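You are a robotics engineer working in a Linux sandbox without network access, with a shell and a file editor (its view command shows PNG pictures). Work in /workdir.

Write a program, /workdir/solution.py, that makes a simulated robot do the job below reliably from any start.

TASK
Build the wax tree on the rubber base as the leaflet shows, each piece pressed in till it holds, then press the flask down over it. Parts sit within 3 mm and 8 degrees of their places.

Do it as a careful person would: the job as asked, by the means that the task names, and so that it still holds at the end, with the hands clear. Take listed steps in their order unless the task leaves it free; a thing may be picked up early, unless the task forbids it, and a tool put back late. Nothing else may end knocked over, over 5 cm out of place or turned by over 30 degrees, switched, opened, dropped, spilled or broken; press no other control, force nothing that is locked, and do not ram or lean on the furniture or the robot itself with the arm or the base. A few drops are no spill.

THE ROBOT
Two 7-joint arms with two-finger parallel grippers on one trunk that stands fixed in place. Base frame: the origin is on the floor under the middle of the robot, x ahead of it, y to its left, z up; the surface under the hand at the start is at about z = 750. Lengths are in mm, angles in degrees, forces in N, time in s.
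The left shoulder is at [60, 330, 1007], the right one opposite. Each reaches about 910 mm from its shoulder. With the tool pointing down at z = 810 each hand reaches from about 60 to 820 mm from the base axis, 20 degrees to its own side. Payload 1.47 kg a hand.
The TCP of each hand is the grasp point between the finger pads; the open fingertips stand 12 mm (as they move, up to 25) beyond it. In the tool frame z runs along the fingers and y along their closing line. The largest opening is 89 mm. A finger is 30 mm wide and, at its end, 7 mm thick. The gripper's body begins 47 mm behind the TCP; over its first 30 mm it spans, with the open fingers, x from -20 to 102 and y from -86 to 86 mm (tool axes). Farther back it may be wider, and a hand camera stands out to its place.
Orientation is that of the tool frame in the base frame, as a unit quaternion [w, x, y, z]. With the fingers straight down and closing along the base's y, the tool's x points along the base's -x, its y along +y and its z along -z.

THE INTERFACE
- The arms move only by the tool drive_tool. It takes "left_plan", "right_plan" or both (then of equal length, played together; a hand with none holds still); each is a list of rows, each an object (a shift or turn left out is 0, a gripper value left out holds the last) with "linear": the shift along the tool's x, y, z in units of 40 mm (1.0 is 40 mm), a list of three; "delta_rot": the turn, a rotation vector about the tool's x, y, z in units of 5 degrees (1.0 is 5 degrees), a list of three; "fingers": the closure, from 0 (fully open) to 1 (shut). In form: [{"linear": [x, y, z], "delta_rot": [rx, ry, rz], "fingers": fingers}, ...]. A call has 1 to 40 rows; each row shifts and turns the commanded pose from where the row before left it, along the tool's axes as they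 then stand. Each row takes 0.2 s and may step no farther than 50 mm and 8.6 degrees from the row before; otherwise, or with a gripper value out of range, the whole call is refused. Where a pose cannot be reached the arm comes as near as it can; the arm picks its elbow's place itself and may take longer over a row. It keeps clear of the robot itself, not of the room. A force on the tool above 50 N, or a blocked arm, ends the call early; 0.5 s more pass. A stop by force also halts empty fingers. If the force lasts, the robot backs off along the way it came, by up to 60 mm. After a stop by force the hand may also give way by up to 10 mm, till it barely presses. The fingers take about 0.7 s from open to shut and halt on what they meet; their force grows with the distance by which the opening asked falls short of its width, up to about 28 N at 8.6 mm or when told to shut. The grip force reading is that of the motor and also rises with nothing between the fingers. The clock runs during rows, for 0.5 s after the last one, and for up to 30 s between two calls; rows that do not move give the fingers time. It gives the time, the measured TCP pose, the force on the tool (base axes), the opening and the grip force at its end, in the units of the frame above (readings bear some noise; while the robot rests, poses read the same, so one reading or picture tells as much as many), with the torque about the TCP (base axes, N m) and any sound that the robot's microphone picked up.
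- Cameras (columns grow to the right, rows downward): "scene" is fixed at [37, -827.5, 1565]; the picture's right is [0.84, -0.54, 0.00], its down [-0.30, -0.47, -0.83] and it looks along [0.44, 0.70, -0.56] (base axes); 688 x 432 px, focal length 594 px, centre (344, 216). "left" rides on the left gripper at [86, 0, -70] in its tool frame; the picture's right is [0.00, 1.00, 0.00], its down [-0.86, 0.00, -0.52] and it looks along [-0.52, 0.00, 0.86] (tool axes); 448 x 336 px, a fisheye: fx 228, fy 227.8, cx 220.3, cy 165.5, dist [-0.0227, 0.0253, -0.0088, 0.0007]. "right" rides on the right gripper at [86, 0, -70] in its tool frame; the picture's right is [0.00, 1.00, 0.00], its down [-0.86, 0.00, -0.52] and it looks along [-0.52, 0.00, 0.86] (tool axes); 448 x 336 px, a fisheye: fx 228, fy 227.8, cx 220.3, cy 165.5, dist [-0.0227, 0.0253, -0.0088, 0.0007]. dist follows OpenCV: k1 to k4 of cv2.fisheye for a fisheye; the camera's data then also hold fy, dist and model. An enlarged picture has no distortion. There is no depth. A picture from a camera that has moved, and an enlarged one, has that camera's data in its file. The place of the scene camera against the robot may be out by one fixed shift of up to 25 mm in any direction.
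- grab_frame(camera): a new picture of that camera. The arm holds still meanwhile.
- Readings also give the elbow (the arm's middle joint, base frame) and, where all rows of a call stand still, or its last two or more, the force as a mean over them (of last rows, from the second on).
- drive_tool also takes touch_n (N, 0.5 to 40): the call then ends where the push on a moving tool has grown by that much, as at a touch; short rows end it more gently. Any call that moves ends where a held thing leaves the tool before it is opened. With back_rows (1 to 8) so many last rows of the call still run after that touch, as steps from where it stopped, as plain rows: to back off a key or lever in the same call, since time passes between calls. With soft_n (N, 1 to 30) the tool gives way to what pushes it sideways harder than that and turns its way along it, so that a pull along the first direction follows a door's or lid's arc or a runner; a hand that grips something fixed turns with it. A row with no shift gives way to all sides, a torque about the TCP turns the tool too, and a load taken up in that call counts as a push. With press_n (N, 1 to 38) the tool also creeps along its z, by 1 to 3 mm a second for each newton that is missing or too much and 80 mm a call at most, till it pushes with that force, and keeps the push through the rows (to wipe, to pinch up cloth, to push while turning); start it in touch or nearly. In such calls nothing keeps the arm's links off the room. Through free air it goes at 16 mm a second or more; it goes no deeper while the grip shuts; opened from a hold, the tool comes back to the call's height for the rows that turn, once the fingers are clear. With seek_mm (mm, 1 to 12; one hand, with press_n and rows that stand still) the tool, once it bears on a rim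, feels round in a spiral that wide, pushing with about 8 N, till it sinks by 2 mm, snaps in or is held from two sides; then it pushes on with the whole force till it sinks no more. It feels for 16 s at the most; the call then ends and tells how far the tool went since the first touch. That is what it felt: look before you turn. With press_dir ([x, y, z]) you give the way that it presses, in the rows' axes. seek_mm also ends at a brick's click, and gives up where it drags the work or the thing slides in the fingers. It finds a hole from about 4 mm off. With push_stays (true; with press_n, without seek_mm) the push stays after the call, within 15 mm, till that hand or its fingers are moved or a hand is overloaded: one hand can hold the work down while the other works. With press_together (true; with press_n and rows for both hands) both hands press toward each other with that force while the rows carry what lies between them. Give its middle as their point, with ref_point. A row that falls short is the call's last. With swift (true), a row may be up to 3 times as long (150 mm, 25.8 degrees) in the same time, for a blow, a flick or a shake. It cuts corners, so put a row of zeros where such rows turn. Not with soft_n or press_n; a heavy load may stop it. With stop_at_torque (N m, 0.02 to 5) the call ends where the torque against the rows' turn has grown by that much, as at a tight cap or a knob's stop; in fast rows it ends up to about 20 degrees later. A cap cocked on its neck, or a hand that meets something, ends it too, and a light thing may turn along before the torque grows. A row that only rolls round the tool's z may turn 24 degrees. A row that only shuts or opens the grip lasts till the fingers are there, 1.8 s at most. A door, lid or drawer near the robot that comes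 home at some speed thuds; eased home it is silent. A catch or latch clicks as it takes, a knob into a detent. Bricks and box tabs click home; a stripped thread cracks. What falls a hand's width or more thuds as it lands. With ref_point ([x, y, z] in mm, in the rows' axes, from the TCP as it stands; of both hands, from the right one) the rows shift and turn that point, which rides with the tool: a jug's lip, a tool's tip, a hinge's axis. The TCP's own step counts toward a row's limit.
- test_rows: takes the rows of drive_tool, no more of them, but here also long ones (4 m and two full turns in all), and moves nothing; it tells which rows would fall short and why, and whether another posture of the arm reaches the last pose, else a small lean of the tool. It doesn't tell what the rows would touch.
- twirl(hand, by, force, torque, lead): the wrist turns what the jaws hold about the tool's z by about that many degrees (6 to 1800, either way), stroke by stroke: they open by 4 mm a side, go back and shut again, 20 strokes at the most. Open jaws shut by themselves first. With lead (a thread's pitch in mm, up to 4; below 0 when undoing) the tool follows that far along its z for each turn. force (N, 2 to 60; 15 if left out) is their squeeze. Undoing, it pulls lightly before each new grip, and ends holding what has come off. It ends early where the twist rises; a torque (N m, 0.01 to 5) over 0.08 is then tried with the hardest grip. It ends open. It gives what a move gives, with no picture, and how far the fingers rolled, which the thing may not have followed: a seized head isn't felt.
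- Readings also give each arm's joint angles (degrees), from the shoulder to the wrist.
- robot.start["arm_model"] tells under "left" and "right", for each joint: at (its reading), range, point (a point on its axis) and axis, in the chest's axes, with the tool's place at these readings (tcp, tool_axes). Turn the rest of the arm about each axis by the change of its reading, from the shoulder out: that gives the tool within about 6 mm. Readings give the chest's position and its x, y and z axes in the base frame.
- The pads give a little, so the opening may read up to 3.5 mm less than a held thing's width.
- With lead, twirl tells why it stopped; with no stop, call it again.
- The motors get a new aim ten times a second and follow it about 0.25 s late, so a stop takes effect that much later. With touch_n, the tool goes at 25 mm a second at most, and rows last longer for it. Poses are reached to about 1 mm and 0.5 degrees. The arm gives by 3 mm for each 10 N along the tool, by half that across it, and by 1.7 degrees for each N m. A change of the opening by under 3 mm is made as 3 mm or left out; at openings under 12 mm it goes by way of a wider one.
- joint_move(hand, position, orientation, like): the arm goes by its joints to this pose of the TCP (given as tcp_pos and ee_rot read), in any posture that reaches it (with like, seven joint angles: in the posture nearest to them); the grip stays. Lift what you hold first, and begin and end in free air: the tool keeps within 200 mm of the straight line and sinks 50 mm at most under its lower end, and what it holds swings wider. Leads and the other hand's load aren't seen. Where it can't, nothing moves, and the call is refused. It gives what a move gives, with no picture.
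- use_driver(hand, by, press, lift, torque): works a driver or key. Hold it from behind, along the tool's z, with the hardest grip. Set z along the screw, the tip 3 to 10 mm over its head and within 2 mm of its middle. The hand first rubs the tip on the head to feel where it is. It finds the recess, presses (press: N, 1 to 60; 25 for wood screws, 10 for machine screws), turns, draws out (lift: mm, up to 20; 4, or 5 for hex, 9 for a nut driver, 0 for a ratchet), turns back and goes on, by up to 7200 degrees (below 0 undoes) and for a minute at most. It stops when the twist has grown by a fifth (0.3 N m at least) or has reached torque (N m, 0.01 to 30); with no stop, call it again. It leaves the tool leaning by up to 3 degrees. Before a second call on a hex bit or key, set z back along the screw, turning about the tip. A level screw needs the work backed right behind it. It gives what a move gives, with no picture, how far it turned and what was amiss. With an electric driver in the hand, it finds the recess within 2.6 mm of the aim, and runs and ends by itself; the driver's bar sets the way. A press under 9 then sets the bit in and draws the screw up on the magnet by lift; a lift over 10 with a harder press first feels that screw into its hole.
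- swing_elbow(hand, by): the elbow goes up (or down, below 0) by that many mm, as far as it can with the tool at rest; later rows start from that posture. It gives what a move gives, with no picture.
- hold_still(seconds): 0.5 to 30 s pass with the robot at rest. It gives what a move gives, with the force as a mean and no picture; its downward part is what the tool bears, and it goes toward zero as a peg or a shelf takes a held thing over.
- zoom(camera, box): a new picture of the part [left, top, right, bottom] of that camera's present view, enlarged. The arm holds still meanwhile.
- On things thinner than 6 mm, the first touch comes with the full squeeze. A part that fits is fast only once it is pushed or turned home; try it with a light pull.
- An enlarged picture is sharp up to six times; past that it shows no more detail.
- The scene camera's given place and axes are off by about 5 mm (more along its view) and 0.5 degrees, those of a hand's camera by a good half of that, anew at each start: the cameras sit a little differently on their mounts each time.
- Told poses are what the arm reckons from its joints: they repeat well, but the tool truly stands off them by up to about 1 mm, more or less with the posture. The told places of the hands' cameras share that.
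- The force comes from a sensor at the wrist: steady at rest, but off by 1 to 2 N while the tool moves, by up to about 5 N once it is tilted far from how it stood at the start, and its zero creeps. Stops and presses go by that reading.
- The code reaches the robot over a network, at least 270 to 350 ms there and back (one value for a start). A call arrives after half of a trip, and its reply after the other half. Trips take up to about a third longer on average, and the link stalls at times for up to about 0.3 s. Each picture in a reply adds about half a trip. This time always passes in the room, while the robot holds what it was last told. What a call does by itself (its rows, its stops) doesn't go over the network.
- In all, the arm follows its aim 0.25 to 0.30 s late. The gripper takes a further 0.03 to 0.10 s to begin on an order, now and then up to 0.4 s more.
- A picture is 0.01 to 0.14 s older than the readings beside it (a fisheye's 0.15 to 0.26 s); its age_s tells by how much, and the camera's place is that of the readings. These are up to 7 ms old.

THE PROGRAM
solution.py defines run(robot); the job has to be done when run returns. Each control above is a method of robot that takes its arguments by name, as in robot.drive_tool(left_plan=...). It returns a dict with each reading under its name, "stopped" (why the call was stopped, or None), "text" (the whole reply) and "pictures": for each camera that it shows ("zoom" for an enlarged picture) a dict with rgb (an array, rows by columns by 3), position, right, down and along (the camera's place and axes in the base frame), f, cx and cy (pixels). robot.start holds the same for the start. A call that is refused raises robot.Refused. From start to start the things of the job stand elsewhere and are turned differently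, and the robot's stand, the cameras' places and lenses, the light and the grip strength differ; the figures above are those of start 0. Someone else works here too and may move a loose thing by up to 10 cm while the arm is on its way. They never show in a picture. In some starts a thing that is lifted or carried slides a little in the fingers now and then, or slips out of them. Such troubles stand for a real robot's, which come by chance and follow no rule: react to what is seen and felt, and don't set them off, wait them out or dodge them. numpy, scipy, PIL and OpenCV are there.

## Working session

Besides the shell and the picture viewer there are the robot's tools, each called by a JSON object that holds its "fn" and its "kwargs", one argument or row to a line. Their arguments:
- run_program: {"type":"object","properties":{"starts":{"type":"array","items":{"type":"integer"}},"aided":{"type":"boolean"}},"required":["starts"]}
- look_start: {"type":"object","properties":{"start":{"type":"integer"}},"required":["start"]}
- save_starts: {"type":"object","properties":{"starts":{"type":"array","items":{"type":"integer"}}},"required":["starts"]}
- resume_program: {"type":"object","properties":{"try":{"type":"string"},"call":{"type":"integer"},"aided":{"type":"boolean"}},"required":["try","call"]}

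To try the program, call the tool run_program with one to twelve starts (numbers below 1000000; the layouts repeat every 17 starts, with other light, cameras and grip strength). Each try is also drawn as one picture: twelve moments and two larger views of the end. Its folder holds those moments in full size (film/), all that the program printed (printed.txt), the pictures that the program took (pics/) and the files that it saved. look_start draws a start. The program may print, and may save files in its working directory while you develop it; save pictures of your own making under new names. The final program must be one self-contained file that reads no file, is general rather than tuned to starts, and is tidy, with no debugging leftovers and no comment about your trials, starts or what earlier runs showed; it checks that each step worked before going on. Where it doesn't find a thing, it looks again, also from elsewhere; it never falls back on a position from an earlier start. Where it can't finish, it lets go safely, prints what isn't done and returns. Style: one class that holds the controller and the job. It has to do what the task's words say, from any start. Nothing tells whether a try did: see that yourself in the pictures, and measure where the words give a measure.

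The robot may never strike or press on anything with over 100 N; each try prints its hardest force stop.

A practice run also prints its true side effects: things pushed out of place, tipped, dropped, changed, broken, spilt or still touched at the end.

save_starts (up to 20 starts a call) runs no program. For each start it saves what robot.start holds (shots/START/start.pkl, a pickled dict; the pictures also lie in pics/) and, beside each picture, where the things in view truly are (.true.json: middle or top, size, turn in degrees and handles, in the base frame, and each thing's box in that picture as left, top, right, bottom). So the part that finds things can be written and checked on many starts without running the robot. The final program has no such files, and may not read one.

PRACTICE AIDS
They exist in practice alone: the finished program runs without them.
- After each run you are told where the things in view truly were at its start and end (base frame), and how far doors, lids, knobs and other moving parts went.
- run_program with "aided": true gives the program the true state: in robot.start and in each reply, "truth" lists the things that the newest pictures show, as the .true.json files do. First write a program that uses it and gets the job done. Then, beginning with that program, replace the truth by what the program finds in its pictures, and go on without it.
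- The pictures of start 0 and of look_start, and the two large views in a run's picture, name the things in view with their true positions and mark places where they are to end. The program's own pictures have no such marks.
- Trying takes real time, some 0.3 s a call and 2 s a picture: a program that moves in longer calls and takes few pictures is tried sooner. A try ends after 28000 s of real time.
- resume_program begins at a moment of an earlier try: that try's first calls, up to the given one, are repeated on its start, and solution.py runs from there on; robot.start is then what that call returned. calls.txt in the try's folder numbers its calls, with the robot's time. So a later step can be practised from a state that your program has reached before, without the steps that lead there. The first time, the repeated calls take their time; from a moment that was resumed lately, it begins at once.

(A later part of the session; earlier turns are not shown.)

```bash
cd /workdir; ls; wc -l src/*
```

```text
bad.sh
bak
bench.py
crop.py
dbg.py
dev
e1.py
ed.py
fingerfit.py
lay.py
leaf.pkl
lg.sh
m3.pkl
maps.pkl
mk.sh
mkmaps.py
mont.py
old_solution_018.py
pic.py
pics
plan_out.txt
rec.pkl
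replay.py
res.sh
runs
sh.sh
shapefit.py
shapefit2.py
shapelib.py
shots
solution.py
src
st.py
start0
t.py
t_board.py
t_f.py
t_fl.py
t_flask.py
t_leaf.py
t_map.py
t_mount.py
t_plan.py
t_rec.py
t_rec2.py
t_room.py
t_stem.py
t_stuck.py
t_watch.py
t_zoom.py
v
xlib.py
   75 src/a_geo.py
   94 src/b_shapes.py
  209 src/c_vision.py
  227 src/c_vision2.py
  163 src/d_arm.py
  116 src/d_grasp.py
  159 src/e1_control.py
  170 src/e2_map.py
  193 src/e3_plan.py
  258 src/e4_handle.py
  106 src/e5_job.py
 1770 total
```

```bash
cd /workdir; cat src/a_geo.py src/b_shapes.py src/c_vision.py
```

```text
"""Builds the wax tree of the leaflet on its rubber base and presses the flask down over it."""
import itertools
from types import SimpleNamespace as Record

import cv2
import numpy as np
from scipy.linalg import block_diag
from scipy.spatial import ConvexHull, cKDTree
from scipy.spatial.transform import Rotation

X, Y, Z = np.eye(3)


# ---------------------------------------------------------------- poses (4 x 4 matrices, mm)

def unit(vector):
    return np.asarray(vector, float) / np.linalg.norm(vector)


def frame(rotation=np.eye(3), origin=(0, 0, 0)):
    pose = np.eye(4)
    pose[:3, :3], pose[:3, 3] = rotation, origin
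    return pose


def shift(vector):
    return frame(origin=vector)


def turn(axis, degrees):
    return frame(Rotation.from_rotvec(np.radians(degrees) * np.asarray(axis, float)).as_matrix())


def inverse(pose):
    return frame(pose[:3, :3].T, -pose[:3, :3].T @ pose[:3, 3])


def apply(pose, points):
    return np.asarray(points, float) @ pose[:3, :3].T + pose[:3, 3]


def difference(start, end):
    """The shift (mm) and rotation vector (degrees), in base axes, from one pose to another."""
    spin = Rotation.from_matrix(end[:3, :3] @ start[:3, :3].T).as_rotvec(degrees=True)
    return np.r_[end[:3, 3] - start[:3, 3], spin]


def nudged(pose, change):
    """The pose after a shift and a turn about its own origin, both in base axes."""
    spin = Rotation.from_rotvec(change[3:], degrees=True).as_matrix()
    return frame(spin @ pose[:3, :3], pose[:3, 3] + change[:3])


def upright(pose, origin):
    """The pose without its tilt, at another origin."""
    return shift(origin) @ turn(Z, heading(pose[:3, 0]))


def between(low, high):
    """A pose straight over the low one, on the way up to the high one."""
    return shift(0.5 * (high[2, 3] - low[2, 3]) * Z) @ low


def heading(vector):
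    return np.degrees(np.arctan2(vector[1], vector[0]))


def angle_between(first, second):
    return np.degrees(np.arccos(np.clip(unit(first) @ unit(second), -1, 1)))


def wrapped(degrees, period=360):
    return (degrees + period / 2) % period - period / 2


# ---------------------------------------------------------------- shapes (z up the axis; rings lie in y-z)

TABLE = 750.0
BOARD_HEIGHT = 14.0
RING_CENTRE = 23.7
RING_RADIUS = 10.2
CUP_CIRCLE = 27.0
CUP_HEIGHT = 14.5
PEG_DEPTH = 9.0
FLASK_RADIUS = 44.5
FLASK_LENGTH = 150.0
FLASK_ENDS = [np.eye(4), shift(FLASK_LENGTH * Z) @ turn(X, 180)]
FLASK_BAND = 22.0
FLASK_HOLES = 14
FLASK_HOLE_PITCH = 21.2
LEAFLET_WIDTH = 420.0
LEAFLET_LEAN = 20.0
LEAFLET_BOX = np.array([(-8, -215, -5), (5, 215, 310)])


def lathed(profile, sides=20):
    """The corners of a solid of revolution with this (radius, height) profile."""
    angles = np.linspace(0, 2 * np.pi, sides, endpoint=False)
    return np.array([(r * np.cos(a), r * np.sin(a), z) for r, z in profile for a in angles])


def thinned(points, spacing):
    return points[np.unique(np.round(points / spacing), axis=0, return_index=True)[1]]


def lathed_skin(profile, spacing):
    """Points all over a surface of revolution."""
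    rings = [spot for start, end in zip(profile, profile[1:])
             for spot in np.linspace(start, end, int(np.hypot(*np.subtract(end, start)) / spacing) + 2)]
    return np.vstack([lathed([spot], int(2 * np.pi * spot[0] / spacing) + 1) for spot in rings])


def solid(colour, pieces, skin=None, period=1):
    """A shape made of convex pieces, the same after each period of turn; a gripper has to keep clear of its skin."""
    ends = np.cumsum([len(piece) for piece in pieces])
    if skin is None:
        edges = np.vstack([piece[ConvexHull(piece).simplices[:, pair]] for piece in pieces for pair in ([0, 1], [1, 2], [2, 0])])
        skin = thinned(np.linspace(edges[:, 0], edges[:, 1], 20).reshape(-1, 3), 1.8)
    return Record(colour=colour, points=np.vstack(pieces), skin=skin, period=period, middle=np.vstack(pieces)[:, 2].max() / 2 * Z,
                  pieces=[np.arange(end - len(piece), end) for end, piece in zip(ends, pieces)])


def sunk(shape, depth):
    """What shows of a shape whose lower end is in a hole."""
    return Record(**{**vars(shape), 'points': np.maximum(shape.points, [-np.inf, -np.inf, depth])})


def tier_shape(colour, shoulder, top):
    pieces = [lathed([(7.28, 0), (7.28, 12)]), lathed([(6.42, 12), (6.42, shoulder - 0.5), (5.9, shoulder)]), lathed(top)]
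    cup = lathed([(4.67, 0), (4.67, CUP_HEIGHT)]) + CUP_CIRCLE * X
    arm = lathed([(2.63, 5), (2.63, CUP_CIRCLE - 2)], 10)[:, ::-1] + 2.9 * Z
    return solid(colour, pieces + [apply(turn(Z, 72 * k), piece) for k in range(5) for piece in (cup, arm)], period=72)


def ring_shape(colour, bore, sections, extras=()):
    """A ring on its peg; a section is its angle from the peg, half width, outer radius and bevel."""
    def section(angle):
        half, outer, bevel = (np.interp(abs(angle), *np.array(sections).T[[0, column]]) for column in (1, 2, 3))
        way = np.array([0, np.sin(np.radians(angle)), -np.cos(np.radians(angle))])
        return [side * x * X + r * way + RING_CENTRE * Z
                for side in (1, -1) for x, r in ((half, bore), (half, outer - bevel), (0.4 * half, outer))]
    angles = np.linspace(-180, 180, 17 if len(sections) > 6 else 25)
    pieces = [np.array(section(start) + section(end)) for start, end in zip(angles, angles[1:])]
    return solid(colour, pieces + [lathed([(1.05, 0), (1.75, 0.8), (1.75, RING_CENTRE - 9.5)], 12), *extras], period=180)


def box_corners(low, high):
    return np.array([(x, y, z) for x in (low[0], high[0]) for y in (low[1], high[1]) for z in (low[2], high[2])], float)


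SHAPES = {
    'base': solid('black', [lathed([(51.9, 0), (51.9, 21.2)], 48), lathed([(19, 6), (8, 24)])],
                  lathed_skin([(52, 0), (52, 21.2), (45, 21.2), (45, 6), (19, 6), (8, 24), (4, 24)], 3)),
    'stem': solid('red', [lathed([(2.75, 0), (3.9, 1), (3.9, 16.5)]),
                          lathed([(5.65, 16.5), (6.25, 17.1), (6.25, 29.4), (5.65, 30)]),
                          lathed([(3.9, 30), (3.9, 39), (2.75, 40)])]),
    'red tier': tier_shape('red', 46.4, [(3.93, 46.4), (3.93, 55.2), (3.1, 56)]),
    'yellow tier': tier_shape('yellow', 38, [(4.7, 38), (4.7, 46.2)]),
    'band': ring_shape('green', 8.75, [(22.5 * k, 2.7, 10.8 if k % 2 else 10.0, 0.25) for k in range(9)]),
    'signet': ring_shape('blue', 8.55, [(0, 1.3, 10.2, 0.45), (90, 1.4, 10.2, 0.5), (120, 1.65, 10.3, 0.5),
                                        (150, 3.2, 11.45, 0.3), (180, 4.95, 10.85, 0.3)],
                         [box_corners((-1.8, -1.8, 34), (1.8, 1.8, 36.8))]),
    'dome': ring_shape('pink', 8.36, [(0, 1.6, 10.2, 0.3), (45, 1.7, 10.2, 0.3), (90, 2.2, 10.35, 0.5),
                                      (120, 3.3, 10.75, 0.5), (150, 5.4, 11.35, 1.1), (180, 6.0, 11.7, 1.1)]),
    'flask': solid('grey', [lathed([(FLASK_RADIUS, 0), (FLASK_RADIUS, FLASK_LENGTH)], 48)],
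                   lathed_skin([(FLASK_RADIUS, 0), (FLASK_RADIUS, FLASK_LENGTH)], 5)),
}


# ---------------------------------------------------------------- pictures

# Shares of red and blue in a colour, once the table is balanced to grey.
HUES = {'grey': (0.333, 0.333), 'wood': (0.415, 0.24), 'yellow': (0.50, 0.125), 'red': (0.58, 0.20),
        'green': (0.25, 0.26), 'blue': (0.20, 0.51), 'pink': (0.44, 0.32)}
# For edges, where sheen makes a colour pale: its angle about grey, the half width of that, and the least strength.
TINTS = {'red': (-20, 19, 0.06), 'pink': (-7, 22, 0.05), 'yellow': (-53, 14, 0.18), 'green': (-139, 45, 0.045), 'blue': (127, 45, 0.07)}
COLOURS = [None, 'black', *HUES]


def make_view(picture, pose, balance):
    """An enlarged picture with its true camera pose, as hue and brightness."""
    rgb = cv2.GaussianBlur(picture['rgb'].astype(np.float32), (0, 0), 0.8) * np.float32(balance)
    total = rgb.sum(axis=2) + 24
    return Record(pose=pose, f=picture['f'], centre=np.array([picture['cx'], picture['cy']]) - 0.5,
                  hue=(rgb[..., ::2] + 8) / total[..., None], light=rgb.mean(axis=2),
                  size=rgb.shape[:2], screens=[], doubt=0.0, likeness={}, rgb=picture['rgb'])


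def likeness(view, colour):
    """For each pixel how much it is of that colour, from 0 to 1."""
    if colour not in view.likeness:
        if colour == 'black':
            share = 0.5 + 4 * (0.5 - view.light / np.percentile(view.light, 85))
            share = np.minimum(share, 2 * likeness(view, 'grey') + 0.2)
        else:
            own, share = np.float32(HUES[colour]), 1
            for other in (np.float32(hue) for name, hue in HUES.items() if name != colour):
                way = (own - other) / np.sum((own - other) ** 2)
                share = np.minimum(share, 2 * (view.hue @ way - other @ way) - 0.5)
        view.likeness[colour] = np.clip(share, 0, 1).astype(np.float32)
    return view.likeness[colour]


def tinted(view, colour, places):
    """How much the picture has a tint of that colour at these places; it falls by about 1 across a clear edge."""
    if colour == 'black':
        return -1.2 * np.log(sample(view.light, places) + 10)
    angle, width, least = TINTS[colour]
    tint = (sample(view.hue, places) - 1 / 3) @ np.array([1, 1j]) * np.exp(-1j * np.radians(angle))
    return np.clip(0.5 + np.minimum((tint.real - least) / 0.05, (width - np.abs(np.angle(tint, deg=True))) / 10), 0, 1)


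def project(view, points):
    """Pixel places and depths of points."""
    local = (points - view.pose[:3, 3]) @ view.pose[:3, :3]
    depth = np.maximum(local[..., 2], 1)
    return view.f * local[..., :2] / depth[..., None] + view.centre, depth


def sight(view, pixels):
    """Directions in which pixels are seen."""
    flat = (np.asarray(pixels, float) - view.centre) / view.f
    return np.concatenate([flat, np.ones_like(flat[..., :1])], axis=-1) @ view.pose[:3, :3].T


def at_height(view, pixels, height):
    """Where the lines of sight through pixels meet a level plane."""
    ray = sight(view, pixels)
    return view.pose[:3, 3] + ray * (height - view.pose[2, 3]) / np.minimum(ray[..., 2:], -1e-3)


def sample(image, pixels, nearest=False):
    places = np.float32(pixels).reshape(len(pixels), -1, 2)
    values = cv2.remap(image, places, None, cv2.INTER_NEAREST if nearest else cv2.INTER_LINEAR,
                       borderMode=cv2.BORDER_REPLICATE)
    return values.reshape(pixels.shape[:-1] + image.shape[2:])


def in_picture(view, pixels, margin=0):
    return np.all((pixels >= margin) & (pixels < np.array(view.size[::-1]) - 1 - margin), axis=-1)


def screened(view, points):
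    """Which points are hidden by one of the view's screens: boxes such as the fingers."""
    hidden = np.zeros(len(points), bool)
    for pose, low, high in view.screens:
        eye = apply(inverse(pose), view.pose[:3, 3])
        ray = apply(inverse(pose), points) - eye + 1e-9
        ends = np.stack([(low - eye) / ray, (high - eye) / ray])
        enter, leave = ends.min(axis=0).max(axis=1), ends.max(axis=0).min(axis=1)
        hidden |= (enter < leave) & (enter < 1) & (leave > 0)
    return hidden


def paint(view, placed):
    """Draws (shape, pose) pairs far to near, the flask over all: a picture of their numbers from 1, and each piece's hull."""
    hulls = []
    for number, (shape, pose) in enumerate(placed):
        pixels, depth = project(view, apply(pose, shape.points))
        pixels = np.float32(np.clip(pixels, -5000, 5000))
        for piece in shape.pieces:
            corners = piece[cv2.convexHull(pixels[piece], returnPoints=False)[:, 0]]
            hulls.append((depth[piece].mean() * (shape.colour != 'grey'), number, corners, pixels[corners]))
    numbers = np.zeros(view.size, np.uint8)
    for _, number, _, pixels in sorted(hulls, key=lambda hull: -hull[0]):
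        cv2.fillConvexPoly(numbers, np.int32(np.round(pixels * 16)), number + 1, shift=4)
    return numbers, hulls


def outlines(view, placed):
    """For each placed shape the points of its outline that should show, and the outward normals."""
    numbers, hulls = paint(view, placed)
    colours = np.array([0] + [COLOURS.index(shape.colour) for shape, _ in placed])
    found = []
    for number, (shape, pose) in enumerate(placed):
        own = [hull for hull in hulls if hull[1] == number]
        first = np.concatenate([hull[2] for hull in own])
        second = np.concatenate([np.roll(hull[2], -1) for hull in own])
        start = np.concatenate([hull[3] for hull in own])
        edge = np.concatenate([np.roll(hull[3], -1, axis=0) for hull in own]) - start
        length = np.linalg.norm(edge, axis=1) + 1e-6
        run = np.cumsum(length)
        along = np.arange(1, run[-1], 3.0)
        which = np.searchsorted(run, along)
        part = 1 - ((run[which] - along) / length[which])[:, None]
        pixels = start[which] + part * edge[which]
        normal = (edge[:, ::-1] * [1, -1] / length[:, None])[which]
        keep = np.flatnonzero(in_picture(view, pixels, 5))
        if len(keep):
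            probes = pixels[keep, None] + np.array([-1.5, 1.6, 3, 4.5])[:, None] * normal[keep, None]
            probes = sample(numbers, probes, nearest=True)
            keep = keep[(probes[:, 0] == number + 1) & np.all(colours[probes[:, 1:]] != colours[number + 1], axis=1)]
        ends = first[which[keep]], second[which[keep]]
        points = apply(pose, shape.points[ends[0]] * (1 - part[keep]) + shape.points[ends[1]] * part[keep])
        shown = ~screened(view, points)
        found.append((points[shown], normal[keep][shown]))
    return found


def find_edges(view, colour, pixels, normals, reach):
    """How far along each normal the colour ends, in pixels, and whether it does so within reach."""
    steps = np.arange(-reach - 4, reach + 5)
    places = pixels[:, None] + steps[:, None] * normals[:, None]
    share = tinted(view, colour, places)
    drop = (share[:, 1:-7] + share[:, 2:-6] + share[:, 3:-5] - share[:, 5:-3] - share[:, 6:-2] - share[:, 7:-1]) / 3
    best = np.argmax(drop * (1 - 0.5 * np.abs(steps[4:-4]) / reach), axis=1)
    rows = np.arange(len(best))
    window = places[rows[:, None], best[:, None] + np.arange(1, 8)]
    tone = sample(view.light, window)[..., None] if colour == 'black' else sample(view.hue, window)
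    contrast = tone[:, :1] - tone[:, -1:]
    inside = np.sum((tone - tone[:, -1:]) * contrast, axis=2) / (np.sum(contrast ** 2, axis=2) + 1e-9)
    offset = steps[4:-4][best] - 3.5 + np.clip(inside, 0, 1).sum(axis=1)
    return offset, (drop[rows, best] > 0.4) & in_picture(view, window[:, 3], 3)


def body(parts, pose, doubt, axes=np.eye(3)):
    """A rigid group of (shape, pose in the group); doubt is the spread of its pose, in mm and degrees along the axes."""
    return Record(parts=parts, pose=pose, doubt=np.broadcast_to(np.array(doubt, float), 6), axes=axes, match=0.0, count=0)


def narrowing(reach):
    """Ever smaller reaches for a fit, from about this one on."""
    return [step for step in (12, 8, 5, 3, 2, 1.2, 0.7, 0.5) if step <= max(reach, 1.2)]


def fit(bodies, views, reaches=(3, 2, 1.2, 0.7, 0.5)):
    """Moves the bodies, and the views whose place is in doubt, till the outlines lie on the pictures' edges.

    Each round looks for edges within its reach (mm).  A body's match is the share of its outline that agrees,
    in the view where that is least; its support is how many points agree in all, less some for those that don't.
    """
    movers = bodies + views
    believed = [mover.pose for mover in movers]
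    doubt = np.concatenate([one.doubt for one in bodies] + [[view.doubt] * 3 + [0] * 3 for view in views]) + 1e-4
    axes = block_diag(*[one.axes for one in bodies for _ in range(2)], np.eye(6 * len(views)))
    trust = axes @ np.diag(doubt ** -2) @ axes.T
    owners = [index for index, one in enumerate(bodies) for _ in one.parts]
    for reach in reaches:
        placed = [(shape, one.pose @ pose) for one in bodies for shape, pose in one.parts]
        slopes, gaps, spans, whose, counts = [np.zeros((0, len(doubt)))], [[]], [[]], [[]], np.zeros((len(bodies), len(views)))
        for column, view in enumerate(views, len(bodies)):
            for index, (shape, _), (points, normals) in zip(owners, placed, outlines(view, placed)):
                if not len(points) or shape.colour == 'grey':
                    continue
                pixels, depth = project(view, points)
                scale = depth.mean() / view.f
                offset, seen = find_edges(view, shape.colour, pixels, normals, int(np.clip(reach / scale, 3, 40)))
                slant = np.sum(normals * (pixels - view.centre), axis=1) / view.f
                push = np.c_[normals, -slant] @ view.pose[:3, :3].T
                slope = np.zeros((len(points), len(doubt)))
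                slope[:, 6 * index:6 * index + 3] = push
                slope[:, 6 * index + 3:6 * index + 6] = np.radians(np.cross(points - bodies[index].pose[:3, 3], push))
                slope[:, 6 * column:6 * column + 3] = -push
                slopes.append(slope[seen])
                gaps.append((offset * depth / view.f)[seen])
                spans.append(np.full(seen.sum(), max(0.25, 1.5 * scale)))
                whose.append(np.full(seen.sum(), index * len(views) + column - len(bodies)))
                counts[index, column - len(bodies)] += len(points)
        slopes, gaps, spans, whose = map(np.concatenate, (slopes, gaps, spans, whose))
        drift = np.concatenate([difference(then, mover.pose) for then, mover in zip(believed, movers)])
        change = np.zeros(len(doubt))
        for tighten in (0.6, 0.4, 0.25, 0.2):
            weight = (1 + ((gaps - slopes @ change) / np.maximum(spans, tighten * reach)) ** 2) ** -2 / (2 * spans) ** 2
            change = np.linalg.solve((slopes.T * weight) @ slopes + trust, (slopes.T * weight) @ gaps - trust @ drift)
        for mover, step in zip(movers, change.reshape(-1, 6)):
            mover.pose = nudged(mover.pose, step)
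    agreeing = np.bincount(np.int32(whose), np.abs(gaps - slopes @ change) < 1.5 * spans, counts.size).reshape(counts.shape)
    for one, agrees, count in zip(bodies, agreeing, counts):
        one.count, one.match = count.sum(), min((agrees / np.maximum(count, 1))[count >= min(count.max(), 15)])
        one.support = agrees.sum() - 0.5 * (count - agrees).sum()
        shape, pose = one.parts[0]
        if shape.colour == 'grey':
            field = edge_field(views[0])
            flask = max((fit_flask(views[0], field, one.pose @ pose, part * one.doubt, one.pose[:3, 3], one.axes) for part in (1, 0.3)),
                        key=lambda flask: flask.match)
            one.pose, one.match, one.support = flask.pose @ inverse(pose), 1.4 * flask.match, flask.match - 0.33
```

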